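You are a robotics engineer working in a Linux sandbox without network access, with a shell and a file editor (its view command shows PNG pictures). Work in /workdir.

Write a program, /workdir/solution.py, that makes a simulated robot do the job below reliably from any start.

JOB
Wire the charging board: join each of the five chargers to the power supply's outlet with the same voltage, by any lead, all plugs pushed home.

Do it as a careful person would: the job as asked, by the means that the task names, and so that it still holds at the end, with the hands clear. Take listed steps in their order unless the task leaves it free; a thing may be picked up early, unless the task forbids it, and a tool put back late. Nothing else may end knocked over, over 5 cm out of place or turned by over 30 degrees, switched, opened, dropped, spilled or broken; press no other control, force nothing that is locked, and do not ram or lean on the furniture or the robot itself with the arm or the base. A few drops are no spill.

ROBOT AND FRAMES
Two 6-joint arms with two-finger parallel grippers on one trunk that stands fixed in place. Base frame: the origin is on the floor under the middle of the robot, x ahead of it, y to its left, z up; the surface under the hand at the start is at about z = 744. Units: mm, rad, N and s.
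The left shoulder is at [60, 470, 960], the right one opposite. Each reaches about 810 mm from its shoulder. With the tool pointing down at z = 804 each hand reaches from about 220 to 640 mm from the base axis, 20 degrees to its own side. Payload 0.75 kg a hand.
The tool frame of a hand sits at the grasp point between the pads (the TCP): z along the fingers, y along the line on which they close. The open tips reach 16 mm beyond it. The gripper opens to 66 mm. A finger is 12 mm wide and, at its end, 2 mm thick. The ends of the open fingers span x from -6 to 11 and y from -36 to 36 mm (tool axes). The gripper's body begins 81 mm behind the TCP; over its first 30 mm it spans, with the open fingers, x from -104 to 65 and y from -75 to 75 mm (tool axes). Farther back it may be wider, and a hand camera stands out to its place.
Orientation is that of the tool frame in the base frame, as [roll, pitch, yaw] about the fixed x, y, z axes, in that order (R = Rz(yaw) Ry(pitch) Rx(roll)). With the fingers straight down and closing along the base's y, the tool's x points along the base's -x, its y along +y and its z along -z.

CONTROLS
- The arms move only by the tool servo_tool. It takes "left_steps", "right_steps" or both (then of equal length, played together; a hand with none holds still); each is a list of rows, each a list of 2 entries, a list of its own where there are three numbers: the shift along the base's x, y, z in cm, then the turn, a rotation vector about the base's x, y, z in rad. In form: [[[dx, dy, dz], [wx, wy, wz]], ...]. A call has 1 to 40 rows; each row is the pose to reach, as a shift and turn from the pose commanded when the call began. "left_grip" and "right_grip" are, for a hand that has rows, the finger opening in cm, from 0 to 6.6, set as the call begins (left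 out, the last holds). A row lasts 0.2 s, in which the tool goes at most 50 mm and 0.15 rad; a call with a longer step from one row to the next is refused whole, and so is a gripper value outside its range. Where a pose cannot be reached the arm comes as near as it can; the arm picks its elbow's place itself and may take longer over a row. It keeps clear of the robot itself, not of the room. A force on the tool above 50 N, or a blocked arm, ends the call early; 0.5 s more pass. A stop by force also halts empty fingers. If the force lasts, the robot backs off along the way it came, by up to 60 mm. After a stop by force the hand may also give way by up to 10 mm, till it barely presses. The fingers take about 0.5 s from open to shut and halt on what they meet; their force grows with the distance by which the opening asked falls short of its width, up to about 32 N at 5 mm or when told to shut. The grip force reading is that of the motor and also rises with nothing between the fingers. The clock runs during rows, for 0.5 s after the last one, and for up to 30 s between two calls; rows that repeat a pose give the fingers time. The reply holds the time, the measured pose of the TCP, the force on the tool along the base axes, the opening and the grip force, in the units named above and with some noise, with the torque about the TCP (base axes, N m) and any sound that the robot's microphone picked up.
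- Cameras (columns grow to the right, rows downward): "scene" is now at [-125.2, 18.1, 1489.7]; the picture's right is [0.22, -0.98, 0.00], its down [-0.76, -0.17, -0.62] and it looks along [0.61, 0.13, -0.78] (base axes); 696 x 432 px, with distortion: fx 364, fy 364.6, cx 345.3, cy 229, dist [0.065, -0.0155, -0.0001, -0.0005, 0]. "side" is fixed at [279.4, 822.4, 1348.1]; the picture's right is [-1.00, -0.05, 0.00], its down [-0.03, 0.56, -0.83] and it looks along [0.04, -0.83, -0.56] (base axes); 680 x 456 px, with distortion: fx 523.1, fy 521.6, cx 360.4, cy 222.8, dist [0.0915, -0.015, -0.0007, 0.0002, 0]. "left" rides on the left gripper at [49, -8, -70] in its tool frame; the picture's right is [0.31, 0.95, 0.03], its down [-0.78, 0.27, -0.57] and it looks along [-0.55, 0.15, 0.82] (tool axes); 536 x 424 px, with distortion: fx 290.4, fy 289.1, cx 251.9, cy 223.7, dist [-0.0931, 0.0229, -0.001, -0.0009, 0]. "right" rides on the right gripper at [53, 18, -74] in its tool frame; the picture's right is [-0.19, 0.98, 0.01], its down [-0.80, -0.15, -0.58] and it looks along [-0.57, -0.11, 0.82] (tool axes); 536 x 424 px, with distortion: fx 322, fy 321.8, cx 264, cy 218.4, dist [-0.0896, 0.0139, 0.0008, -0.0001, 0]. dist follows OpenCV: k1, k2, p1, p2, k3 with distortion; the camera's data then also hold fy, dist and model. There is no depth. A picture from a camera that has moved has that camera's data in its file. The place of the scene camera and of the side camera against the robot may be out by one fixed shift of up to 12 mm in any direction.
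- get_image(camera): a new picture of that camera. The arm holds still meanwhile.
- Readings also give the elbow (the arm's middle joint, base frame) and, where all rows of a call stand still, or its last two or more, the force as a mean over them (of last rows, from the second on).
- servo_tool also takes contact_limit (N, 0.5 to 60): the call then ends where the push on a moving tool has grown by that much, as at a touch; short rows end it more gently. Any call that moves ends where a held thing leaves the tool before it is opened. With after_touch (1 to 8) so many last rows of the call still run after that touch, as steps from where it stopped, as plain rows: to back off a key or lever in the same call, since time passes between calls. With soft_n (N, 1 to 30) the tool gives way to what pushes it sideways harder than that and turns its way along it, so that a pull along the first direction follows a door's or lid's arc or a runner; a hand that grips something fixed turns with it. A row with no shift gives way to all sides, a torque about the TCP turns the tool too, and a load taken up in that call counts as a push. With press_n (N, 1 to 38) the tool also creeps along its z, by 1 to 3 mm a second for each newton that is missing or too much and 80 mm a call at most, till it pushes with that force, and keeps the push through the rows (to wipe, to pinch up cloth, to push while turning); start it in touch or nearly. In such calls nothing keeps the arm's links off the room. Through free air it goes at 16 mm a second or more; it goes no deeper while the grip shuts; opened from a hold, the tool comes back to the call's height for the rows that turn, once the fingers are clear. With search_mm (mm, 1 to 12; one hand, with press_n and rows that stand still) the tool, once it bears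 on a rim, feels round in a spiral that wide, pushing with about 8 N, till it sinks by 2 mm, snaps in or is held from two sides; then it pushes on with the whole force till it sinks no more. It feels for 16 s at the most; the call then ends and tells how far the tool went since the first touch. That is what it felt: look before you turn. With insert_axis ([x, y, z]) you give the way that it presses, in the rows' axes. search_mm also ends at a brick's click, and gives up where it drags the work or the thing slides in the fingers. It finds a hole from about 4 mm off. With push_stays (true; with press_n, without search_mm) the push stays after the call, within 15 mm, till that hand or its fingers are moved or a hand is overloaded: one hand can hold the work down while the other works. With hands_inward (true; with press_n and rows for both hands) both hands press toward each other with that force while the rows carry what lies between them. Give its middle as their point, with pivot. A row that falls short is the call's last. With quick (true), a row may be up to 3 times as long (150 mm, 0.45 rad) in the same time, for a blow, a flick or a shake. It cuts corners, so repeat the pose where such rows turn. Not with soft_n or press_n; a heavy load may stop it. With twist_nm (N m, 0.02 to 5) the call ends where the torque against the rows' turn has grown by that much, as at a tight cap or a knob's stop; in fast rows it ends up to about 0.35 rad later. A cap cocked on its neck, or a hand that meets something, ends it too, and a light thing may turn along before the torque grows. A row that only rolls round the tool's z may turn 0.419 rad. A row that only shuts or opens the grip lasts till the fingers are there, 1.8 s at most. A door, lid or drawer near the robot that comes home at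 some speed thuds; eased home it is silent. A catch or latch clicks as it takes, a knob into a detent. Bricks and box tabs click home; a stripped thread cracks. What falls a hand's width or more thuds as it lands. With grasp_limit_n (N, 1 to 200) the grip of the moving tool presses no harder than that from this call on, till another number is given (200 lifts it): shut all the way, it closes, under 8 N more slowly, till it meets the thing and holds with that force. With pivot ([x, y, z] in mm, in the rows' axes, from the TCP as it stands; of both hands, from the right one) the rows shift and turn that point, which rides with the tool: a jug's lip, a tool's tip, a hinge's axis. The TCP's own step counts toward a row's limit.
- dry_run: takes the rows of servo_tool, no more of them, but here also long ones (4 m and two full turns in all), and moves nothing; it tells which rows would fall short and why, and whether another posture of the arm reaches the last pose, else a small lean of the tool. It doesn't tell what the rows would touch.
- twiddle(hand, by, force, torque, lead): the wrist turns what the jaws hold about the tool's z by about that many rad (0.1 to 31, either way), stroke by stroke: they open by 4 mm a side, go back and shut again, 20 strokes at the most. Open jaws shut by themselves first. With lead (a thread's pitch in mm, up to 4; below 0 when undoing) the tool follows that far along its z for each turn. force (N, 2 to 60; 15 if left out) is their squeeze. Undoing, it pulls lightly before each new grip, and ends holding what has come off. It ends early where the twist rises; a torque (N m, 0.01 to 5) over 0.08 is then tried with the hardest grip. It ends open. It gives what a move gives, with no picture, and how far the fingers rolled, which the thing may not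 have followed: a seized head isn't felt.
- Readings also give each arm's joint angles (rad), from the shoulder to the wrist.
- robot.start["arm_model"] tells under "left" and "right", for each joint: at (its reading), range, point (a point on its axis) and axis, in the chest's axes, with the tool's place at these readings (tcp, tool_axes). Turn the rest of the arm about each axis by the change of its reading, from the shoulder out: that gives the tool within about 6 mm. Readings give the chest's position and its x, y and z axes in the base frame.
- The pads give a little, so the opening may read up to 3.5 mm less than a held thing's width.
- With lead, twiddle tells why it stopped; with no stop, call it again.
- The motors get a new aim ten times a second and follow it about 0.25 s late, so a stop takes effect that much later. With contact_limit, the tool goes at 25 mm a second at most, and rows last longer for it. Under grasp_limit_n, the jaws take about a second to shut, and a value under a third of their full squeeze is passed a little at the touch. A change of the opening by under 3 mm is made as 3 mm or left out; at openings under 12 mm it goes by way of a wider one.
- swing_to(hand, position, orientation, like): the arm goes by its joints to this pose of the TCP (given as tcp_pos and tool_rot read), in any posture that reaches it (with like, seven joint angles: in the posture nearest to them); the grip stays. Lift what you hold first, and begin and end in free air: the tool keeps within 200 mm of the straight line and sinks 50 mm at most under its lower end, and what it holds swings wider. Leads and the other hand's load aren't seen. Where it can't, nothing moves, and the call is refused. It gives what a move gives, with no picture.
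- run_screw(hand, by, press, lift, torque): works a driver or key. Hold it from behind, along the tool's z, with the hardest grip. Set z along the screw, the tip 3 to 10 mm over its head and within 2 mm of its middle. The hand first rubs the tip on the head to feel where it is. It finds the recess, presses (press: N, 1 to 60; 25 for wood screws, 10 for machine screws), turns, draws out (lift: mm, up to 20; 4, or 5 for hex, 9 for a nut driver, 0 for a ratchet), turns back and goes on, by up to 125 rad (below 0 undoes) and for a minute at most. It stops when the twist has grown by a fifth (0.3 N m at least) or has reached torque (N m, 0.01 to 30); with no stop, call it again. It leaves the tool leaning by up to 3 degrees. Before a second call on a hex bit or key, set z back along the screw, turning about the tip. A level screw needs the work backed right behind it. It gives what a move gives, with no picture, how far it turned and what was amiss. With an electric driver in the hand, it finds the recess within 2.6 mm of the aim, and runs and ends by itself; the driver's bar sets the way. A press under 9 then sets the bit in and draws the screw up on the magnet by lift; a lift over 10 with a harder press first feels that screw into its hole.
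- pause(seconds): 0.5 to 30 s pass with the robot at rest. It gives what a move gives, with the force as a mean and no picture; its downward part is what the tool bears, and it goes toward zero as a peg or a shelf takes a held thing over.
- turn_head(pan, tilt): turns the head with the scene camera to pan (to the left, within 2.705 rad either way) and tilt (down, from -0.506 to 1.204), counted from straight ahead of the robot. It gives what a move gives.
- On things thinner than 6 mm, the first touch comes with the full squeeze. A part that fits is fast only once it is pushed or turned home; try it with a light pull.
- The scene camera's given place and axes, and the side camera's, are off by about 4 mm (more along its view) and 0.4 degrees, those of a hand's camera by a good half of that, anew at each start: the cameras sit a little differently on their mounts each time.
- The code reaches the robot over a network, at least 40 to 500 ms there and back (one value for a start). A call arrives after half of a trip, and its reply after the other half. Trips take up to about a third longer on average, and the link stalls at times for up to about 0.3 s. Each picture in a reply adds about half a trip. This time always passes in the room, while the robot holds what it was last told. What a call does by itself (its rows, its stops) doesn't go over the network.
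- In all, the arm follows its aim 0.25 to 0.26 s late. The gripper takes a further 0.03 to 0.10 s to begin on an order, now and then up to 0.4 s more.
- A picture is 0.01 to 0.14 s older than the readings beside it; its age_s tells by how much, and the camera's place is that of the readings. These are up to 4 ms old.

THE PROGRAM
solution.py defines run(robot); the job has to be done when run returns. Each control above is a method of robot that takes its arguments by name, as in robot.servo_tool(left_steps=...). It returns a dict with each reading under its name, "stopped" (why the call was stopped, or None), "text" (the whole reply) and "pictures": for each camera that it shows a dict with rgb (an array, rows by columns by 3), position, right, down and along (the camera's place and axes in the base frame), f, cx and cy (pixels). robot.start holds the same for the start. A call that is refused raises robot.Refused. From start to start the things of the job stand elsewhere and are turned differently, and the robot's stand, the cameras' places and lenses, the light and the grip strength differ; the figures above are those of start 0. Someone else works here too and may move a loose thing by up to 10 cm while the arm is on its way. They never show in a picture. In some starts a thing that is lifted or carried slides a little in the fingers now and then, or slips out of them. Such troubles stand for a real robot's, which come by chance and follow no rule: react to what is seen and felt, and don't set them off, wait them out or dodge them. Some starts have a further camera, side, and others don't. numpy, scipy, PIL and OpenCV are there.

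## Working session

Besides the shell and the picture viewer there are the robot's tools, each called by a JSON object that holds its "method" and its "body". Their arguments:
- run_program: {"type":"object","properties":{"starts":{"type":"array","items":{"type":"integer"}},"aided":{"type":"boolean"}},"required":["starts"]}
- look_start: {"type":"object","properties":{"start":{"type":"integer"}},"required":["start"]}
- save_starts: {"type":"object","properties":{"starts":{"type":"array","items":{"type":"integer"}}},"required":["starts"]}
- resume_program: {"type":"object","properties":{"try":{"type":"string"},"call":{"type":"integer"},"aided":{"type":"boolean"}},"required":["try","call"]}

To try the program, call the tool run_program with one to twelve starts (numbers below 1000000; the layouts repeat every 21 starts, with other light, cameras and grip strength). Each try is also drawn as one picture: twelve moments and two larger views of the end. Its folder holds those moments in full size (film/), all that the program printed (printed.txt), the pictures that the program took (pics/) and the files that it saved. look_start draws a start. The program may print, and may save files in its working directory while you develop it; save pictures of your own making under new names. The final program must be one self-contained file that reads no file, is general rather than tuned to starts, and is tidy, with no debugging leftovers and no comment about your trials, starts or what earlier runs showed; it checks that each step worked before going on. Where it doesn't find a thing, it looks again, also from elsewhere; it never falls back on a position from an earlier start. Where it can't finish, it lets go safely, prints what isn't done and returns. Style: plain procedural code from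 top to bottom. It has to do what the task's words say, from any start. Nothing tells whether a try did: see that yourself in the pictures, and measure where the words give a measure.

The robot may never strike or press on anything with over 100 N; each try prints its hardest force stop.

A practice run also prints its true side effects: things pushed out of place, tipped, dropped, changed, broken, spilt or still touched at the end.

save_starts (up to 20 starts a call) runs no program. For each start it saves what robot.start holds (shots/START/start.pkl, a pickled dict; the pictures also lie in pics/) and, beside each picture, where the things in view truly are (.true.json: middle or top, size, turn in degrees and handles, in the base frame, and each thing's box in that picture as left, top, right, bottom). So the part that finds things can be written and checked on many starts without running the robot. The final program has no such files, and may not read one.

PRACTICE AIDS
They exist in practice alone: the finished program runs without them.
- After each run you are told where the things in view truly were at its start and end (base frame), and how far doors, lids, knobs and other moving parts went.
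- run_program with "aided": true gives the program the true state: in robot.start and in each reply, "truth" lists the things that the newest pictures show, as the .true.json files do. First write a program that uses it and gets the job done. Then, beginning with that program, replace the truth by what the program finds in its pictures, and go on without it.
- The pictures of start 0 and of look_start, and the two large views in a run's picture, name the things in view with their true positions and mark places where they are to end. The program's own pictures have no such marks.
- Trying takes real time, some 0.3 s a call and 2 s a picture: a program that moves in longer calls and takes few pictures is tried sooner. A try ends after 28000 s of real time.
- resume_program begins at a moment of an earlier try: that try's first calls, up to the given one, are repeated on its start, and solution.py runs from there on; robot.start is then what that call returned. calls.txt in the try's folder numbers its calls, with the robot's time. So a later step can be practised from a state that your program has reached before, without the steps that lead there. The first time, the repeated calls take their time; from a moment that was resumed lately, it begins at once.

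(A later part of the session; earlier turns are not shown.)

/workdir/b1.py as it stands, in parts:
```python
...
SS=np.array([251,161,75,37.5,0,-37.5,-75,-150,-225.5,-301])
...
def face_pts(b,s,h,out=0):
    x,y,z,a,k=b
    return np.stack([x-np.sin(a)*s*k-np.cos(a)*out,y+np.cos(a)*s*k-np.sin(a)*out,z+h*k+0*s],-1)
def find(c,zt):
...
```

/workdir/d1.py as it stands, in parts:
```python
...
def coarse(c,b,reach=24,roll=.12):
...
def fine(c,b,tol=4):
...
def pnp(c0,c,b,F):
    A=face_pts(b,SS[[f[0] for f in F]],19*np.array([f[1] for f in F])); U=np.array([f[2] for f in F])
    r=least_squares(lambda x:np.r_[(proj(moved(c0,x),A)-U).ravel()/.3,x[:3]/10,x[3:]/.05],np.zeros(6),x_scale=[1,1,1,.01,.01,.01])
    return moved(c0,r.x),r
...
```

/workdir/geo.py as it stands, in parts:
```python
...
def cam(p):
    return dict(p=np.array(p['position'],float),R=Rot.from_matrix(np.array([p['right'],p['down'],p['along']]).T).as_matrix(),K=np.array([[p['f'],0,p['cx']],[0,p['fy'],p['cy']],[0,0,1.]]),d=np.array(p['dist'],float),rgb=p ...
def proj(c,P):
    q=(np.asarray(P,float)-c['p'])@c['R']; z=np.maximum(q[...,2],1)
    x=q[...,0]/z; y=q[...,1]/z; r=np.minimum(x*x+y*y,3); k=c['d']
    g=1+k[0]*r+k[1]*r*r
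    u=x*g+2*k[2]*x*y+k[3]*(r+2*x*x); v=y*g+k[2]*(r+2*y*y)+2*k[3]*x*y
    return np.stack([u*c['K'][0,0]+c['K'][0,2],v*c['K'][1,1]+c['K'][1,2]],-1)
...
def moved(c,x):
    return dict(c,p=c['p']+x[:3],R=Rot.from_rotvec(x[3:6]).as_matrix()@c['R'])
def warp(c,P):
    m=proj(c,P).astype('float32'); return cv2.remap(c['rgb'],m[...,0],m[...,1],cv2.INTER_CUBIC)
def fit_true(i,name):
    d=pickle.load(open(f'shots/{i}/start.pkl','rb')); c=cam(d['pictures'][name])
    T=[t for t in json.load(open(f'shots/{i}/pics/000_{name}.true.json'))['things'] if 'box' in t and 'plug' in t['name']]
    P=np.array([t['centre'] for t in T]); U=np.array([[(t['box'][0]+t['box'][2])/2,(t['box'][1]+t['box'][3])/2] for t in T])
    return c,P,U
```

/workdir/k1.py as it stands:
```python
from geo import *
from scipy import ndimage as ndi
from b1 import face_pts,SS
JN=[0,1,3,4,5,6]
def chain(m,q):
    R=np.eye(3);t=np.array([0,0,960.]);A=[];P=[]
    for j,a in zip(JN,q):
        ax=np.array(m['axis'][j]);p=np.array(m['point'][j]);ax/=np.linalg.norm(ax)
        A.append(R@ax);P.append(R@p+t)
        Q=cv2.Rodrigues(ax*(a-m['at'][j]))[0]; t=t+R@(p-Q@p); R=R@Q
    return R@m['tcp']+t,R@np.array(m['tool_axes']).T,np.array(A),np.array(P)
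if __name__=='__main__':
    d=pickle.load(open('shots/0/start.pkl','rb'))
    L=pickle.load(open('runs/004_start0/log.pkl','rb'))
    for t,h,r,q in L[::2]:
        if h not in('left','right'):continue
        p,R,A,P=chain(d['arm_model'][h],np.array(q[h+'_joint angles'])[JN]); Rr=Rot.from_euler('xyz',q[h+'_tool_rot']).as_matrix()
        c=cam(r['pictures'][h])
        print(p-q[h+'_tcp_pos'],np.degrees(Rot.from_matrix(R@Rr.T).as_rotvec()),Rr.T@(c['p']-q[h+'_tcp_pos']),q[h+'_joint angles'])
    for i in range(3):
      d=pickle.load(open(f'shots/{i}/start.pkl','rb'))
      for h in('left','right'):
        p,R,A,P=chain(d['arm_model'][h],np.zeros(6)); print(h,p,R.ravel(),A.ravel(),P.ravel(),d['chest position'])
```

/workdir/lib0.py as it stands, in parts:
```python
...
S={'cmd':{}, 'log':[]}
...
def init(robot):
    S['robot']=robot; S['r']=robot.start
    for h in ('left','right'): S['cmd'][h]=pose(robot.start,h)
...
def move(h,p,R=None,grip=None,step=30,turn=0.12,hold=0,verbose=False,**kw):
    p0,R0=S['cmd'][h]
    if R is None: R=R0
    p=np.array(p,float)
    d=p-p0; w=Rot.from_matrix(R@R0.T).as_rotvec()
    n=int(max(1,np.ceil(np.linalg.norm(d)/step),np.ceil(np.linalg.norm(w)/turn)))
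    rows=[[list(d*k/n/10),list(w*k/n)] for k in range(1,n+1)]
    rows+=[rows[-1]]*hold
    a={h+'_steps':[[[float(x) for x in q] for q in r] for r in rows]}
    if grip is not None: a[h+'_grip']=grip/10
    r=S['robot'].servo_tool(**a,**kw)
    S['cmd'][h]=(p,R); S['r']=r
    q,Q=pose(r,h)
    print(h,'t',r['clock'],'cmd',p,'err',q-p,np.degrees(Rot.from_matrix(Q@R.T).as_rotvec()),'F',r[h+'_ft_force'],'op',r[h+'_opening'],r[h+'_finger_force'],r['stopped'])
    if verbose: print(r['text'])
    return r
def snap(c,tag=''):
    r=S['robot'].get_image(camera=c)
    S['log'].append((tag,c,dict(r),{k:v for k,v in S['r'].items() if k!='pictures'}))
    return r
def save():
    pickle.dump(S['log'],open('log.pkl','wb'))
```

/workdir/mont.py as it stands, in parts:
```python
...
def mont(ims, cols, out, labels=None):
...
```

View /workdir/v/b.png

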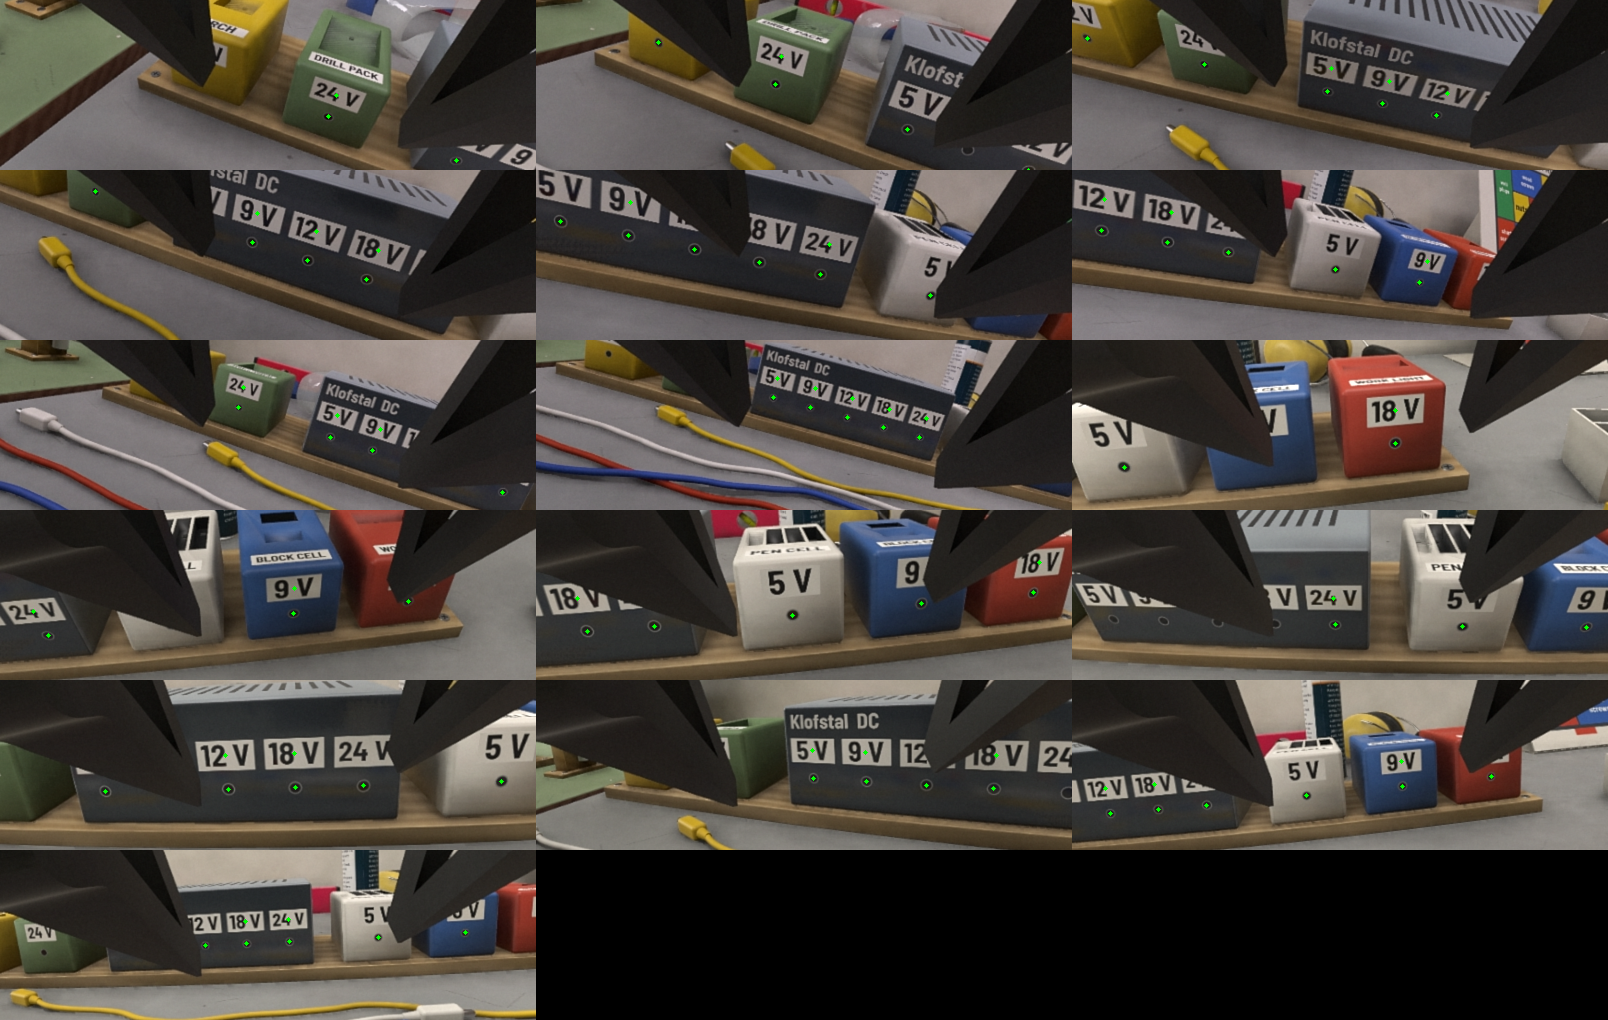

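```bash
cd /workdir; cat > lib1.py <<'E'
SIDE={'left':1,'right':-1}
LOW=np.array([-3.05,-1.81,0.035,-3.05,-1.83,-3.05]);HIGH=np.array([3.05,1.22,3.1,3.05,2.2,3.05])
def ik(h,p,R):
    w=p-199.8*R[:,2]-[60,470*SIDE[h],960]
    az=np.arctan2(w[1],w[0]); d=np.linalg.norm(w); a=305.85;b=300;e=np.arctan2(59.55,300)
    if d>a+b-1: return None,d
    q2=np.arctan2(np.hypot(w[0],w[1]),w[2])-np.arccos((a*a+d*d-b*b)/(2*a*d))-e
    q3=np.arccos((d*d-a*a-b*b)/(2*a*b))+e
    q4,q5,q6=Rot.from_matrix(Rot.from_euler('ZY',[az,q2+q3]).as_matrix().T@R).as_euler('ZYZ')
    s=-SIDE[h]
    return np.array([s*az,q2,q3,s*q4,q5,s*q6]),d
def toolR(yaw,tilt,roll=0):
    return Rot.from_euler('ZXY',[yaw,roll,-tilt]).as_matrix()@np.diag([-1.,1,-1])
BOARDS={(289,219):(521.5,67.9,774.5,-.2)}
E
python3 - >> lib1.py <<'E'
from b1 import *
B={}
for i in range(21):
    c,P,U=fit_true(i,'scene')
    r=least_squares(lambda x:np.r_[(proj(moved(c,x),P)-U).ravel()/.4,x[:3]/8,x[3:]/.007],np.zeros(6))
    c=moved(c,r.x); zt=P[:,2].min()-5.5
    s,n,b=find(c,zt); B[(int(P[0,0]),int(P[0,1]))]=b[:4].round(3).tolist()
print('BOARDS=',B)
E
cat > e3.py <<'E'
def run(robot):
    init(robot)
    t=[t for t in robot.start['truth'] if 'plug' in t['name']][0]['centre']
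    b=BOARDS[min(BOARDS,key=lambda k:abs(k[0]-t[0])+abs(k[1]-t[1]))]
    rng=np.random.default_rng(int(t[0]))
    for h in SIDE: move(h,[250,480*SIDE[h],1050],toolR(0,0.5))
    robot.turn_head(pan=float(np.arctan2(b[1],550)),tilt=0.95); snap('scene')
    for h in SIDE:
        move(h,[330,300*SIDE[h],900],toolR(0,0.5))
        V=[]
        while len(V)<22:
            y=b[1]+rng.uniform(-270,220); yaw=rng.uniform(-.6,.6); tilt=rng.uniform(.15,.8); roll=-SIDE[h]*rng.uniform(-.4,.7)
            R=toolR(yaw,tilt,roll); d=R@[-.45,0,.89]
            p=np.array([b[0],y,b[2]+10])-d*rng.uniform(70,140)
            q,dist=ik(h,p,R)
            if q is None or dist>595 or q[4]<.35 or abs(q[3])>1.5 or p[2]<b[2]+55 or p[0]>b[0]-65 or p[2]>b[2]+95: continue
            V.append((p,R))
        V.sort(key=lambda v:-SIDE[h]*v[0][1])
        for p,R in V:
            move(h,p,R,hold=2,step=45,turn=.14); snap(h)
        move(h,[330,300*SIDE[h],900],toolR(0,0.5))
        move(h,[250,480*SIDE[h],1050],toolR(0,0.5))
    S['log'].append(b)
    save()
E
cat lib0.py lib1.py e3.py | sed 's/^    print(h,/    if verbose: print(h,/' > solution.py
```

```text
(no output)
```

{"method": "run_program", "body": {"starts": [0,1,5,8], "aided": true}}

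```text
start 0: the program ran to its end; ended at 125 s after 98 calls; force stops 0; side effects: none; picture: runs/005_start0/film.png
truly, at the start (base frame, mm): black lead middle [324.0, 22.0, 747.0]; black barrel plug middle [289.0, 219.0, 750.0], turned -37.0 degrees; black barrel plug middle [309.0, -176.0, 750.0], turned -121.0 degrees; red lead middle [381.0, 137.0, 747.0]; red barrel plug middle [389.0, 356.0, 750.0], turned -7.0 degrees; red barrel plug middle [382.0, -81.0, 750.0], turned 26.0 degrees; white lead middle [423.0, 122.0, 747.0]; white barrel plug middle [422.0, 341.0, 750.0], turned -166.0 degrees; white barrel plug middle [424.0, -97.0, 750.0], turned 25.0 degrees; blue lead middle [383.0, 150.0, 748.0]; blue barrel plug middle [332.0, 360.0, 750.0], turned -117.0 degrees; blue barrel plug middle [404.0, -63.0, 750.0], turned -76.0 degrees; yellow lead middle [442.0, 3.0, 747.0]; yellow barrel plug middle [474.0, 217.0, 750.0], turned -151.0 degrees; yellow barrel plug middle [399.0, -208.0, 750.0], turned -27.0 degrees; insert box middle [301.0, -313.0, 765.0], turned -87.0 degrees
truly, at the end (base frame, mm): black lead middle [324.0, 22.0, 747.0]; black barrel plug middle [289.0, 219.0, 750.0], turned -37.0 degrees; black barrel plug middle [309.0, -176.0, 750.0], turned -121.0 degrees; red lead middle [381.0, 137.0, 747.0]; red barrel plug middle [389.0, 356.0, 750.0], turned -7.0 degrees; red barrel plug middle [382.0, -81.0, 750.0], turned 26.0 degrees; white lead middle [423.0, 122.0, 747.0]; white barrel plug middle [422.0, 341.0, 750.0], turned -166.0 degrees; white barrel plug middle [424.0, -97.0, 750.0], turned 25.0 degrees; blue lead middle [383.0, 150.0, 748.0]; blue barrel plug middle [332.0, 360.0, 750.0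], turned -117.0 degrees; blue barrel plug middle [404.0, -63.0, 750.0], turned -76.0 degrees; yellow lead middle [442.0, 3.0, 747.0]; yellow barrel plug middle [474.0, 217.0, 750.0], turned -151.0 degrees; yellow barrel plug middle [399.0, -208.0, 750.0], turned -27.0 degrees; square spindle middle [299.0, 522.0, 764.0], turned -90.0 degrees

start 1: the program ran to its end; ended at 115 s after 98 calls; force stops 0; side effects: none; picture: runs/005_start1/film.png
truly, at the start (base frame, mm): black lead middle [296.0, -135.0, 743.0]; black barrel plug middle [258.0, 78.0, 747.0], turned -128.0 degrees; black barrel plug middle [276.0, -351.0, 747.0], turned -117.0 degrees; red lead middle [386.0, -152.0, 744.0]; red barrel plug middle [339.0, 54.0, 747.0], turned 167.0 degrees; red barrel plug middle [363.0, -339.0, 747.0], turned -149.0 degrees; white lead middle [415.0, -206.0, 745.0]; white barrel plug middle [373.0, -24.0, 747.0], turned 144.0 degrees; white barrel plug middle [405.0, -415.0, 747.0], turned -44.0 degrees; blue lead middle [428.0, -94.0, 743.0]; blue barrel plug middle [413.0, 126.0, 747.0], turned 170.0 degrees; blue barrel plug middle [443.0, -314.0, 747.0], turned 32.0 degrees; yellow lead middle [499.0, -222.0, 743.0]; yellow barrel plug middle [458.0, -8.0, 747.0], turned -110.0 degrees; yellow barrel plug middle [486.0, -439.0, 747.0], turned 26.0 degrees; insert box middle [316.0, -454.0, 762.0], turned -45.0 degrees
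truly, at the end (base frame, mm): black lead middle [296.0, -135.0, 743.0]; black barrel plug middle [258.0, 78.0, 747.0], turned -128.0 degrees; black barrel plug middle [276.0, -351.0, 747.0], turned -117.0 degrees; red lead middle [386.0, -152.0, 744.0]; red barrel plug middle [339.0, 54.0, 747.0], turned 167.0 degrees; red barrel plug middle [363.0, -339.0, 747.0], turned -149.0 degrees; white lead middle [415.0, -206.0, 745.0]; white barrel plug middle [373.0, -24.0, 747.0], turned 144.0 degrees; white barrel plug middle [405.0, -415.0, 747.0], turned -44.0 degrees; blue lead middle [428.0, -94.0, 743.0]; blue barrel plug middle [413.0, 126.0, 747.0], turned 170.0 degrees; blue barrel plug middle [443.0, -314.0, 747.0], turned 32.0 degrees; yellow lead middle [499.0, -222.0, 743.0]; yellow barrel plug middle [458.0, -8.0, 747.0], turned -110.0 degrees; yellow barrel plug middle [486.0, -439.0, 747.0], turned 26.0 degrees; insert box middle [316.0, -454.0, 762.0], turned -45.0 degrees

start 5: the program ran to its end; ended at 118 s after 98 calls; force stops 0; side effects: none; picture: runs/005_start5/film.png
truly, at the start (base frame, mm): black lead middle [313.0, 19.0, 738.0]; black barrel plug middle [298.0, 238.0, 741.0], turned -173.0 degrees; black barrel plug middle [328.0, -201.0, 741.0], turned 9.0 degrees; red lead middle [329.0, 176.0, 738.0]; red barrel plug middle [246.0, 378.0, 741.0], turned 3.0 degrees; red barrel plug middle [370.0, -32.0, 741.0], turned -37.0 degrees; white lead middle [463.0, -34.0, 738.0]; white barrel plug middle [382.0, 170.0, 741.0], turned 55.0 degrees; white barrel plug middle [554.0, -234.0, 741.0], turned 27.0 degrees; blue lead middle [474.0, 118.0, 738.0]; blue barrel plug middle [421.0, 319.0, 741.0],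 turned 63.0 degrees; blue barrel plug middle [403.0, -61.0, 741.0], turned -140.0 degrees; yellow lead middle [502.0, 82.0, 738.0]; yellow barrel plug middle [470.0, 290.0, 741.0], turned 38.0 degrees; yellow barrel plug middle [474.0, -126.0, 741.0], turned -84.0 degrees; insert box middle [368.0, -261.0, 756.0], turned -72.0 degrees
truly, at the end (base frame, mm): black lead middle [313.0, 19.0, 738.0]; black barrel plug middle [298.0, 238.0, 741.0], turned -173.0 degrees; black barrel plug middle [328.0, -201.0, 741.0], turned 9.0 degrees; red lead middle [329.0, 176.0, 738.0]; red barrel plug middle [246.0, 378.0, 741.0], turned 3.0 degrees; red barrel plug middle [370.0, -32.0, 741.0], turned -37.0 degrees; white lead middle [463.0, -34.0, 738.0]; white barrel plug middle [382.0, 170.0, 741.0], turned 55.0 degrees; white barrel plug middle [554.0, -234.0, 741.0], turned 27.0 degrees; blue lead middle [474.0, 118.0, 738.0]; blue barrel plug middle [421.0, 319.0, 741.0], turned 63.0 degrees; blue barrel plug middle [403.0, -61.0, 741.0], turned -140.0 degrees; yellow lead middle [502.0, 82.0, 738.0]; yellow barrel plug middle [470.0, 290.0, 741.0], turned 38.0 degrees; yellow barrel plug middle [474.0, -126.0, 741.0], turned -84.0 degrees; square spindle middle [268.0, 539.0, 756.0], turned -83.0 degrees

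start 8: the program ran to its end; ended at 136 s after 98 calls; force stops 0; side effects: none; picture: runs/005_start8/film.png
truly, at the start (base frame, mm): black lead middle [357.0, -134.0, 742.0]; black barrel plug middle [318.0, 82.0, 745.0], turned -164.0 degrees; black barrel plug middle [397.0, -350.0, 745.0], turned 19.0 degrees; red lead middle [347.0, -21.0, 744.0]; red barrel plug middle [398.0, 176.0, 745.0], turned 34.0 degrees; red barrel plug middle [354.0, -231.0, 745.0], turned 21.0 degrees; white lead middle [404.0, -108.0, 742.0]; white barrel plug middle [361.0, 107.0, 745.0], turned -96.0 degrees; white barrel plug middle [422.0, -325.0, 745.0], turned 60.0 degrees; blue lead middle [443.0, 36.0, 742.0]; blue barrel plug middle [382.0, 239.0, 745.0], turned 10.0 degrees; blue barrel plug middle [450.0, -182.0, 745.0], turned 4.0 degrees; yellow lead middle [485.0, -53.0, 742.0]; yellow barrel plug middle [475.0, 162.0, 745.0], turned 4.0 degrees; yellow barrel plug middle [544.0, -260.0, 745.0], turned 69.0 degrees; insert box middle [361.0, -410.0, 762.0], turned -100.0 degrees
truly, at the end (base frame, mm): black lead middle [357.0, -134.0, 742.0]; black barrel plug middle [318.0, 82.0, 745.0], turned -164.0 degrees; black barrel plug middle [397.0, -350.0, 745.0], turned 19.0 degrees; red lead middle [347.0, -21.0, 744.0]; red barrel plug middle [398.0, 176.0, 745.0], turned 34.0 degrees; red barrel plug middle [354.0, -231.0, 745.0], turned 21.0 degrees; white lead middle [404.0, -108.0, 742.0]; white barrel plug middle [361.0, 107.0, 745.0], turned -96.0 degrees; white barrel plug middle [422.0, -325.0, 745.0], turned 60.0 degrees; blue lead middle [443.0, 36.0, 742.0]; blue barrel plug middle [382.0, 239.0, 745.0], turned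 10.0 degrees; blue barrel plug middle [450.0, -182.0, 745.0], turned 4.0 degrees; yellow lead middle [485.0, -53.0, 742.0]; yellow barrel plug middle [475.0, 162.0, 745.0], turned 4.0 degrees; yellow barrel plug middle [544.0, -260.0, 745.0], turned 69.0 degrees; square spindle middle [282.0, 408.0, 760.0], turned -84.0 degrees
```

```bash
cd /workdir; sed -i 's/^SS=.*/SS=np.array([252,161,74.8,37.4,0,-37.4,-74.8,-151,-226.6,-302.4])/' b1.py; sed -i 's/A=face_pts(b,SS\[\[f\[0\] for f in F\]\],19\*/A=face_pts(b,SS[[f[0] for f in F]],19.6*/' d1.py
cat > d2.py <<'E'
from d1 import *
A=[]
for i in (0,1,5,8):
    L=pickle.load(open(f'runs/005_start{i}/log.pkl','rb')); b=np.r_[L.pop(),1]; D=[]
    for n,(t,h,r,q) in enumerate(L):
        if h not in('left','right'):continue
        c0=cam(r['pictures'][h]); c,ok=coarse(moved(c0,np.array([0,0,-10,0,0,0.])),b); F=fine(c,b)
        if len(F)<3: print(n,'few',end=' '); continue
        c,rr=pnp(c0,c,b,F);F=fine(c,b)
        if len(F)<3: continue
        c,rr=pnp(c0,c,b,F)
        if abs(rr.fun[:-6]).max()*.3>1: print(n,'bad',end=' '); continue
        D.append((h,dict(c0,rgb=None),F,q,rr.x))
    for h in('left','right'):
        X=np.array([d[4] for d in D if d[0]==h]); X[:,3:]*=57.3; print(i,h,len(X),X.mean(0),X.std(0),abs(X-X.mean(0)).max(0))
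    A.append((b,D))
pickle.dump(A,open('A.pkl','wb'))
E
python3 d2.py
cat > c1.py <<'E'
from k1 import *
A=pickle.load(open('A.pkl','rb')); M=pickle.load(open('shots/0/start.pkl','rb'))['arm_model']
def grav(p,R,Ax,P):
    f=(P[4]-P[2])/300
    ms=[(1,.8,P[1]+.66*(P[2]-P[1])),(2,.32,P[2]+106*f),(3,.41,P[2]+251*f),(4,.12,P[4]+47*R[:,2]),(5,.75,P[4]+115*R[:,2]-12*R[:,0])]
    return np.array([sum(Ax[j]@np.cross(c-P[j],[0,0,-9.81e-3*m]) for k,m,c in ms if k>=j) for j in range(6)])
V=[]
for i,(b,D) in enumerate(A):
    prev={}
    for h,c0,F,q,x in D:
        qq=np.array(q[h+'_joint angles'])[JN]
        p,R,Ax,P=chain(M[h],qq)
        V.append(dict(i=i,h=h,a=2*i+(h=='right'),q=qq,p=p,R=R,tau=grav(p,R,Ax,P),c=c0,k=[f[0] for f in F],l=np.array([f[1] for f in F]),U=np.array([f[2] for f in F]),Ax=Ax,P=P,dq=qq-prev.get(h,qq),x=x))
        prev[h]=qq
def apply(v,dq,mt):
    c=v['c']; p=c['p']+v['R']@mt[:3]; R=cv2.Rodrigues(v['R']@mt[3:])[0]@c['R']
    for j in range(5,-1,-1):
        Q=cv2.Rodrigues(v['Ax'][j]*dq[j])[0]; p=v['P'][j]+Q@(p-v['P'][j]); R=Q@R
    return dict(c,p=p,R=R)
def solve(feat,nf,sq=.002):
    # params: shared nf*6, per arm 12, per start 4, per view 6
    n0=nf*6; n1=n0+8*12; n2=n1+16; n=n2+6*len(V)
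    sig=np.r_[np.ones(n0)*.03,np.tile([.015,.015,.015,.05,.05,.05,2.3,2.3,2.3,.003,.003,.003],8),np.tile([1,1,.7,.003],4),np.ones(6*len(V))*sq]
    z=np.zeros(n)
    def r1(v,x):
        sh=x[:n0].reshape(nf,6); ar=x[n0:n0+12]; bb=x[n0+12:n0+16]; e=x[n0+16:]
        c=apply(v,(sh*feat(v)).sum(0)+ar[:6]+e,ar[6:])
        return (proj(c,face_pts(A[v['i']][0]+np.r_[bb,0],SS[v['k']],19.6*v['l']))-v['U']).ravel()/.15
    for it in range(6):
        H=np.eye(n);g=z.copy();rs=[]
        for m,v in enumerate(V):
            ix=np.r_[0:n0,n0+12*v['a']:n0+12*v['a']+12,n1+4*v['i']:n1+4*v['i']+4,n2+6*m:n2+6*m+6]
            x=z[ix]*sig[ix]; r=r1(v,x); J=np.array([(r1(v,x+1e-3*sig[ix]*e)-r)/1e-3 for e in np.eye(len(ix))]).T
            w=1/(1+r*r/4) if it>2 else np.ones(len(r))
            H[np.ix_(ix,ix)]+=(J.T*w)@J; g[ix]+=(J.T*w)@r; rs+=list(r)
        z-=np.linalg.solve(H,g)
    x=z*sig; sd=np.sqrt(np.diag(np.linalg.inv(H)))*sig
    print('rms',np.sqrt(np.mean(np.square(rs)))*.15,'cost',z@z+np.sum(4*np.log1p(np.square(rs)/4)),'view err mrad',x[n2:].reshape(-1,6).std(0)*1e3)
    print(np.c_[x[:n0].reshape(nf,6),sd[:n0].reshape(nf,6)]*1e3)
    print(x[n0:n1].reshape(8,12)[:,:9]*([1e3]*6+[1]*3)); print(x[n1:n2])
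    return x[n2:].reshape(-1,6)
if __name__=='__main__':
    solve(lambda v:np.array([v['tau']]),1)
    solve(lambda v:np.array([v['tau'],np.tanh(v['tau']/.03),np.clip(v['dq']/.02,-1,1)]),3)
    print(np.array([v['tau'] for v in V]).min(0),np.array([v['tau'] for v in V]).max(0))
E
python3 c1.py
```

```text
6 few 21 few 0 left 20 [ 1.17  4.76 -6.06 -1.71  0.54  0.53] [2.04 0.97 1.26 0.38 1.04 0.76] [5.02 2.07 2.41 0.71 2.3  1.85]
0 right 22 [ 3.37 -4.46 -6.63 -2.19  0.09  2.43] [1.75 2.18 1.62 0.94 1.28 0.59] [5.16 5.05 4.05 2.99 2.6  1.27]
2 few 3 few 4 bad 5 bad 6 bad 7 bad 8 few 11 bad 12 bad 13 bad 14 bad 15 bad 17 bad 21 bad 23 few 24 few 25 few 26 few 27 few 28 few 29 few 30 few 33 few 34 few 37 bad 41 few 42 few 43 few 44 bad 1 left 8 [  6.5   -9.68 -13.1    3.05  -3.1   -2.09] [3.82 6.03 7.8  0.93 0.88 1.17] [ 8.85 14.32 19.35  2.36  2.16  2.96]
1 right 6 [ 16.67  -2.82 -14.46   0.71   0.94  -2.06] [5.88 5.03 3.19 0.52 0.44 0.38] [12.01 10.32  6.72  0.84  0.75  0.68]
2 bad 6 bad 9 bad 11 bad 14 bad 16 bad 17 bad 18 bad 19 bad 20 bad 21 bad 22 bad 24 few 26 few 27 few 28 few 30 few 31 few 32 bad 33 few 36 bad 37 bad 38 bad 41 bad 42 bad 43 bad 5 left 10 [ 8.14  0.88 -8.83  0.73 -2.14  1.9 ] [5.14 7.98 4.88 0.85 1.01 1.74] [ 8.99 15.79 12.57  1.16  2.15  3.03]
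5 right 8 [ 7.86  6.43 -5.86 -3.32 -1.2   1.52] [5.36 5.38 5.13 1.08 0.89 1.47] [12.72  9.12  8.58  1.8   1.76  2.59]
1 few 3 few 4 few 5 few 9 few 16 few 17 few 18 bad 22 bad 24 few 25 few 26 few 30 few 40 bad 43 bad 8 left 13 [ 11.4    6.26 -12.29  -0.89  -0.45   2.33] [3.97 4.17 2.35 0.6  1.08 0.96] [6.84 9.5  6.05 1.04 2.32 2.29]
8 right 15 [ 5.75 -2.47 -4.86  0.98  0.25 -1.  ] [4.61 4.63 3.33 0.67 0.85 1.03] [7.59 9.84 8.36 1.38 2.16 2.49]
rms 0.7689827407867295 cost 2985.8385907595784 view err mrad [3.07 2.68 1.89 1.51 1.98 1.07]
[[  0.     2.22  -7.83  -6.42   0.38 -37.9   30.     0.22   1.     1.96   1.63  15.52]]
[[-11.68 -16.19  19.77  35.3  -25.74 -15.23   2.4    5.09   0.55]
 [-18.49 -10.22  14.55  11.34  27.58 -79.32   4.36   2.51  -0.57]
 [ 16.13  34.8  -29.24 -76.72   5.94  -3.3   -3.95  -1.75   3.01]
 [-22.42  15.46 -13.14  40.49  20.94 -13.12  -3.72  -4.16  10.58]
 [ -0.16  18.63   2.73 -50.18  14.39  78.88  -3.25  -2.59  -2.5 ]
 [ -1.06 -11.24  28.54 -51.86  10.73 -16.56  -1.78  10.77   7.43]
 [-19.88  -6.14  10.33  18.72   3.61  11.67  -2.04   4.29  11.04]
 [-27.95 -15.39  28.3   44.3  -10.21 -30.1   -1.61   6.09   3.  ]]
[-0.54 -2.62  3.61 -0.   -1.26 -2.09  0.68  0.   -1.8  -1.36 -0.05  0.    2.1   0.37  0.17 -0.  ]
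rms 0.7695102399940735 cost 2962.050497126566 view err mrad [3.07 2.67 1.89 1.51 1.96 1.05]
[[ 0.    2.35 -9.03 -6.65  1.48 -4.96 30.    0.25  1.26  2.88  2.66 28.44]
 [ 0.    1.22 11.   -0.91 -0.02 -1.53 30.    5.79  6.67  0.75  0.62  1.39]
 [-0.81 -0.21  0.77 -0.75  0.81 -0.2   0.26  0.3   0.37  0.37  0.38  0.43]]
[[-12.13 -17.36  11.52  36.46 -26.   -15.65   2.59   5.24   0.28]
 [-18.76 -11.39   6.55  12.15  26.84 -79.9    4.57   2.41  -0.84]
 [ 16.17  33.53 -36.06 -76.97   4.42  -3.31  -3.89  -1.58   2.52]
 [-21.43  13.8  -19.35  40.83  19.57 -12.21  -3.86  -4.24  10.3 ]
 [ -0.45  17.92  -5.58 -49.77  14.43  78.17  -3.05  -2.47  -2.91]
 [ -1.   -12.19  21.77 -52.34   9.62 -16.01  -1.85  10.65   6.94]
 [-19.85  -7.8    3.44  19.5    3.29  11.65  -1.94   4.39  10.85]
 [-27.99 -16.27  20.48  45.08 -10.75 -30.68  -1.54   6.     2.66]]
[-0.57 -2.56  3.52 -0.   -1.32 -1.98  0.64  0.   -1.71 -1.42 -0.02  0.    2.14  0.48  0.15 -0.  ]
[ 0.    5.38  2.57 -0.33 -0.52 -0.03] [ 0.   10.43  4.39  0.73  0.58  0.06]
```

```bash
cd /workdir; python3 - <<'E'
from d1 import *
ims=[];lab=[]
for i in (0,1,5,8):
    L=pickle.load(open(f'runs/005_start{i}/log.pkl','rb')); b=np.r_[L.pop(),1]
    for n in (12,38):
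        t,h,r,q=L[n]
        c0=cam(r['pictures'][h]); c,ok=coarse(moved(c0,np.array([0,0,-10,0,0,0.])),b)
        H,S=np.meshgrid(np.arange(45,-30,-.4),np.arange(300,-340,-.4),indexing='ij')
        im=warp(c,face_pts(b,S,H))[:,:,::-1].copy()
        for s in SS:
            for hh in (0,19.6): cv2.circle(im,(int((300-s)/.4),int((45-hh)/.4)),2,(0,0,255),-1)
        ims.append(im);lab.append(i)
mont(ims,1,'v/b.png',lab)
E
```

```text
(no output)
```

View /workdir/v/b.png

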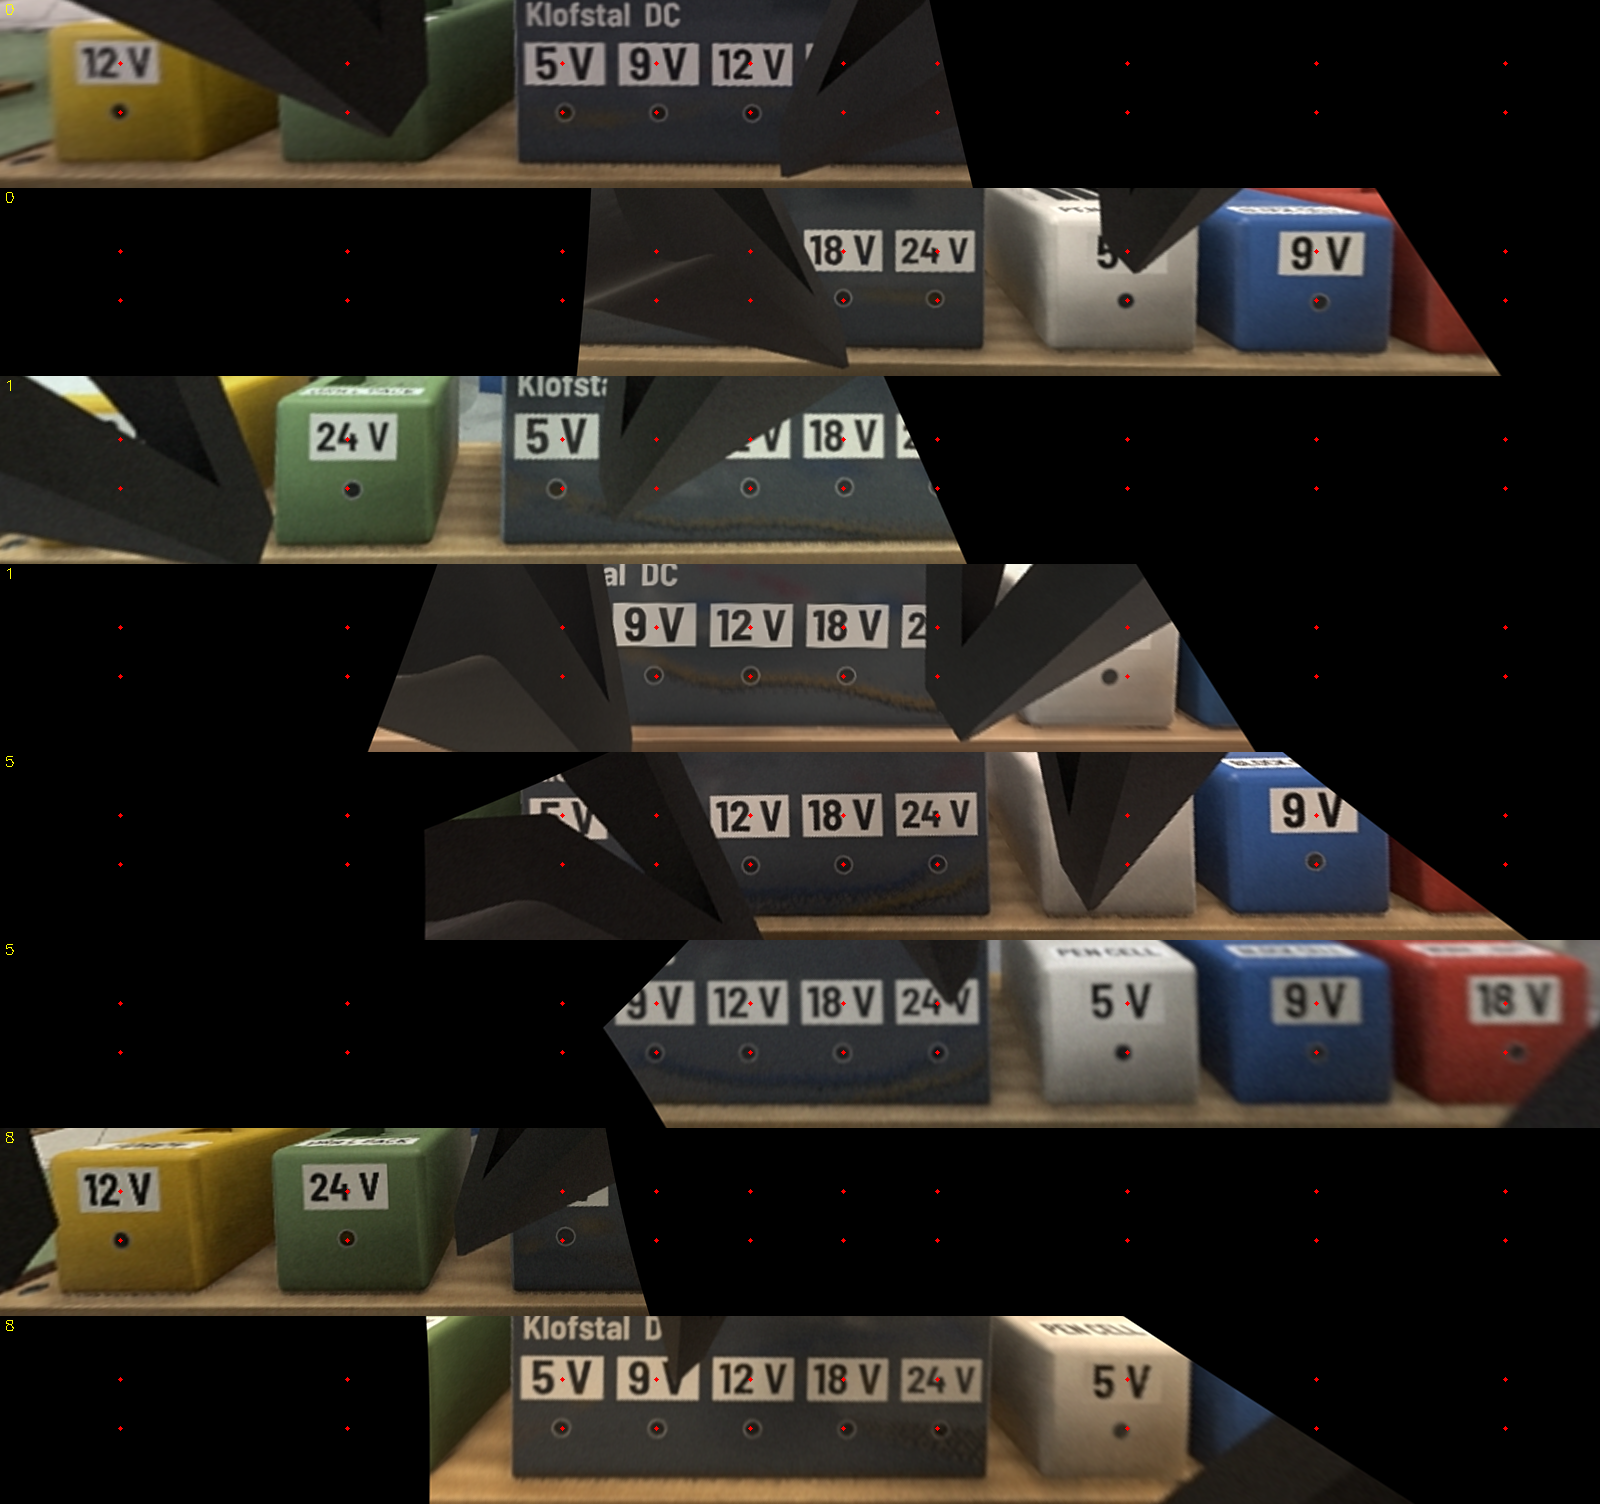

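```bash
cd /workdir; cat > d3.py <<'E'
from k1 import *
from d1 import peak,hole_map
import d1
DEV=np.array([0,1,2,2,2,2,2,3,4,5]); PL=np.array([252,161,0,-151,-226.6,-302.4]); OUT=np.array([0,0,2,1,0,-1,-2,0,0,0])*37.4
def pts(b,off,k,l):
    kk=b[4]; o=off[DEV[k]]
    return face_pts(np.r_[b[:4],1],PL[DEV[k]]+OUT[k]*kk+o[:,0],19.6*kk*l+o[:,1],o[:,2]-.2*l)
if __name__=='__main__':
  A=[]
  for i,kk in ((0,1),(1,47/44),(5,46/44),(8,45/44)):
    L=pickle.load(open(f'runs/005_start{i}/log.pkl','rb')); b=np.r_[L.pop(),kk]; D=[]
    d1.SS=(PL[DEV]+OUT*kk)/kk
    for n,(t,h,r,q) in enumerate(L):
        if h not in('left','right'):continue
        c0=cam(r['pictures'][h]); c,ok=d1.coarse(moved(c0,np.array([0,0,-10,0,0,0.])),b); F=d1.fine(c,b)
        if len(F)<3: print(n,'few',end=' '); continue
        c,rr=d1.pnp(c0,c,b,F);F=d1.fine(c,b)
        if len(F)<3: continue
        c,rr=d1.pnp(c0,c,b,F)
        if abs(rr.fun[:-6]).max()*.3>1.5: print(n,'bad',end=' '); continue
        D.append((h,dict(c0,rgb=None),F,q,rr.x))
    def res(v):
        off=v[:18].reshape(6,3); out=[(off/[2,1,2]).ravel(),[(v[18]-kk)/.01]]
        for n,(h,c0,F,q,x) in enumerate(D):
            k=[f[0] for f in F]; l=np.array([f[1] for f in F]); x=v[19+6*n:25+6*n]
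            out+=[(proj(moved(c0,x),pts(np.r_[b[:4],v[18]],off,k,l))-[f[2] for f in F]).ravel()/.2,(x-xm)[:3]/5,(x-xm)[3:]/.03]
        return np.concatenate(out)
    xm=np.mean([d[4] for d in D],0)
    r=least_squares(res,np.r_[np.zeros(18),kk,np.concatenate([d[4] for d in D])],x_scale='jac',loss='soft_l1',max_nfev=15)
    print(i,len(D),r.x[:18].reshape(6,3).T,r.x[18],np.median(abs(r.fun))*.2)
    A.append((b,D))
  pickle.dump(A,open('A.pkl','wb'))
E
python3 d3.py
```

```text
6 few 21 few 0 42 [[-1.25 -0.85 -0.24  0.36  0.56  0.68]
 [-0.05 -0.11 -0.17 -0.16 -0.17 -0.17]
 [ 1.01  0.92  0.39  0.73  0.81  0.81]] 0.9954001568808258 0.03733288568297745
24 few 25 few 26 few 30 few 43 few 1 39 [[-0.4  -0.08 -0.12  0.02  0.16 -0.07]
 [-0.1  -0.06 -0.13 -0.06 -0.1   0.17]
 [ 0.    0.13 -0.06 -0.04 -0.08  0.54]] 1.064829130790141 0.03971737259212205
26 few 28 few 5 42 [[ 0.43  0.48 -0.12 -0.6  -0.91 -0.81]
 [-0.1   0.02 -0.05  0.01 -0.08  0.03]
 [ 0.13  0.39  0.02  0.25  0.12  0.31]] 1.0384703957881676 0.03616173892885399
1 few 3 few 4 few 5 few 9 few 17 few 22 bad 8 37 [[-1.4  -0.77 -0.03  0.91  1.39  2.12]
 [ 0.05 -0.11 -0.26 -0.16 -0.17  0.08]
 [ 1.18  0.97  0.5   0.79  0.75  1.11]] 1.0199327034553216 0.04226155422443867
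```

```bash
cd /workdir; python3 - <<'E'
s=open('c1.py').read()
s=s.replace("from k1 import *","from d3 import *").replace("n2=n1+16","n2=n1+20").replace("np.tile([1,1,.7,.003],4)","np.tile([1.5,1,.7,.003,.02],4)").replace("bb=x[n0+12:n0+16]; e=x[n0+16:]","bb=x[n0+12:n0+17]; e=x[n0+17:]")
s=s.replace("face_pts(A[v['i']][0]+np.r_[bb,0],SS[v['k']],19.6*v['l'])","pts(A[v['i']][0]+bb,np.zeros((6,3)),v['k'],v['l'])").replace("n1+4*v['i']:n1+4*v['i']+4","n1+5*v['i']:n1+5*v['i']+5").replace("/.15","/.1").replace("*.15","*.1")
open('c1.py','w').write(s)
E
python3 c1.py; sed -i '$a print(X[[0,1,2,3,10,11,16,17],:3])' f2.py; python3 f2.py | tail -8
```

```text
rms 0.09812717210577127 cost 1321.3377803221686 view err mrad [1.21 0.92 1.06 0.81 0.9  0.75]
[[  0.     0.89  -3.87  -3.65  -1.41 -21.73  30.     0.17   0.73   1.37   1.09  11.15]]
[[-10.29  -3.96   7.39  38.66 -26.46 -17.92   1.28   4.35  -0.06]
 [-19.63  -1.44   6.12  14.93  28.46 -79.41   3.89   3.09  -0.98]
 [ 17.27   8.05   3.19 -73.59   2.55  -3.97   1.54   0.34  -2.06]
 [-25.82   5.47  -0.67  52.63  17.35 -16.72  -0.2    3.41   3.29]
 [  5.88   7.65   2.85 -42.82  21.97  73.9    0.74  -2.44  -1.97]
 [  4.22   6.15   0.17 -33.37  23.85 -36.8   -1.7    2.75   2.89]
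 [-23.94   5.2    3.34  25.42   0.65   6.88  -2.74   3.48   4.21]
 [-25.13  -1.2    5.39  53.27  -0.23 -39.86  -0.31   3.74  -1.58]]
[-1.63 -3.83  2.63 -0.01 -0.   -4.7   0.6   1.69 -0.   -0.   -6.1  -1.67  1.65  0.   -0.01 -0.84  1.09  2.14 -0.    0.  ]
rms 0.09807162946968384 cost 1308.767587313343 view err mrad [1.21 0.92 1.05 0.79 0.89 0.73]
[[  0.     0.86  -3.7   -4.29  -3.19 -15.29  30.     0.19   0.84   2.01   1.84  26.68]
 [  0.     3.82   2.39  -0.16   0.49  -0.29  30.     5.53   5.89   0.56   0.43   1.2 ]
 [ -0.22   0.11   0.53  -0.43   0.02   0.1    0.2    0.21   0.25   0.28   0.26   0.31]]
[[-10.5   -7.01   3.91  39.25 -26.53 -18.24   1.26   4.4   -0.  ]
 [-19.84  -4.5    2.54  15.28  28.46 -79.67   3.9    3.12  -0.96]
 [ 17.04   4.61   0.01 -73.56   2.72  -4.06   1.58   0.31  -1.99]
 [-25.8    2.14  -3.68  52.72  17.27 -16.57  -0.24   3.42   3.28]
 [  5.67   4.66  -0.56 -42.69  22.01  73.81   0.8   -2.44  -1.96]
 [  4.     3.19  -3.44 -33.36  23.76 -36.94  -1.59   2.72   2.91]
 [-24.01   2.09  -0.06  25.92   0.81   6.6   -2.8    3.48   4.23]
 [-25.34  -4.31   1.95  53.46  -0.26 -40.11  -0.2    3.74  -1.58]]
[-1.47 -3.81  2.51 -0.01 -0.   -4.59  0.59  1.65 -0.   -0.   -5.96 -1.68  1.49  0.   -0.01 -0.71  1.08  2.05 -0.    0.  ]
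[ 0.    5.38  2.36 -0.39 -0.52 -0.03] [ 0.   10.43  4.39  0.73  0.58  0.06]
[[-0.46  1.58  1.14]
 [ 4.84  2.98 -1.5 ]
 [ 1.57 -0.13 -2.3 ]
 [-0.65  2.35  2.54]
 [ 0.6  -2.04 -2.78]
 [-1.87  1.25  2.23]
 [-2.77  2.62  6.77]
 [-0.52  4.46 -1.47]]
```

```bash
cd /workdir; cat >> lib1.py <<'E'
def fk(h,q):
    s=-SIDE[h]; R=np.eye(3); p=np.array([60,470*SIDE[h],960.]); A=[];P=[]
    for a,ax,l in zip(q,[(0,0,s),(0,1,0),(0,1,0),(0,0,s),(0,1,0),(0,0,s)],[(0,0,0),(59.55,0,300),(0,0,300),(0,0,0),(0,0,0),(0,0,199.8)]):
        A.append(R@ax);P.append(p); R=R@cv2.Rodrigues(np.array(ax,float)*a)[0]; p=p+R@l
    A=np.array(A)
    return p,R,np.vstack([np.cross(A,p-np.array(P)).T/1000,A.T])
E
cat > e4.py <<'E'
def run(robot):
    init(robot); rng=np.random.default_rng(0); D=[]
    for h in SIDE:
        p=np.array([440,150*SIDE[h],860.]);R=toolR(0,.45,-SIDE[h]*.3); q0,_=ik(h,p,R)
        move(h,p,R)
        e=np.zeros(6)
        for k in range(45):
            e=rng.uniform(-1,1,6)*[.03,.02,.03,.06,.04,.06] if k%3==0 else e+rng.uniform(-1,1,6)*.005
            p,R,_=fk(h,q0+e); r=move(h,p,R,hold=0 if k<24 else 2)
            D.append((h,q0+e,{k:v for k,v in r.items() if k.startswith(h)}))
        move(h,[300,350*SIDE[h],950],toolR(0,.4))
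    pickle.dump(D,open('D.pkl','wb'))
E
cat lib0.py lib1.py e4.py | sed 's/^    print(h,/    if verbose: print(h,/' > solution.py
```

```text
(no output)
```

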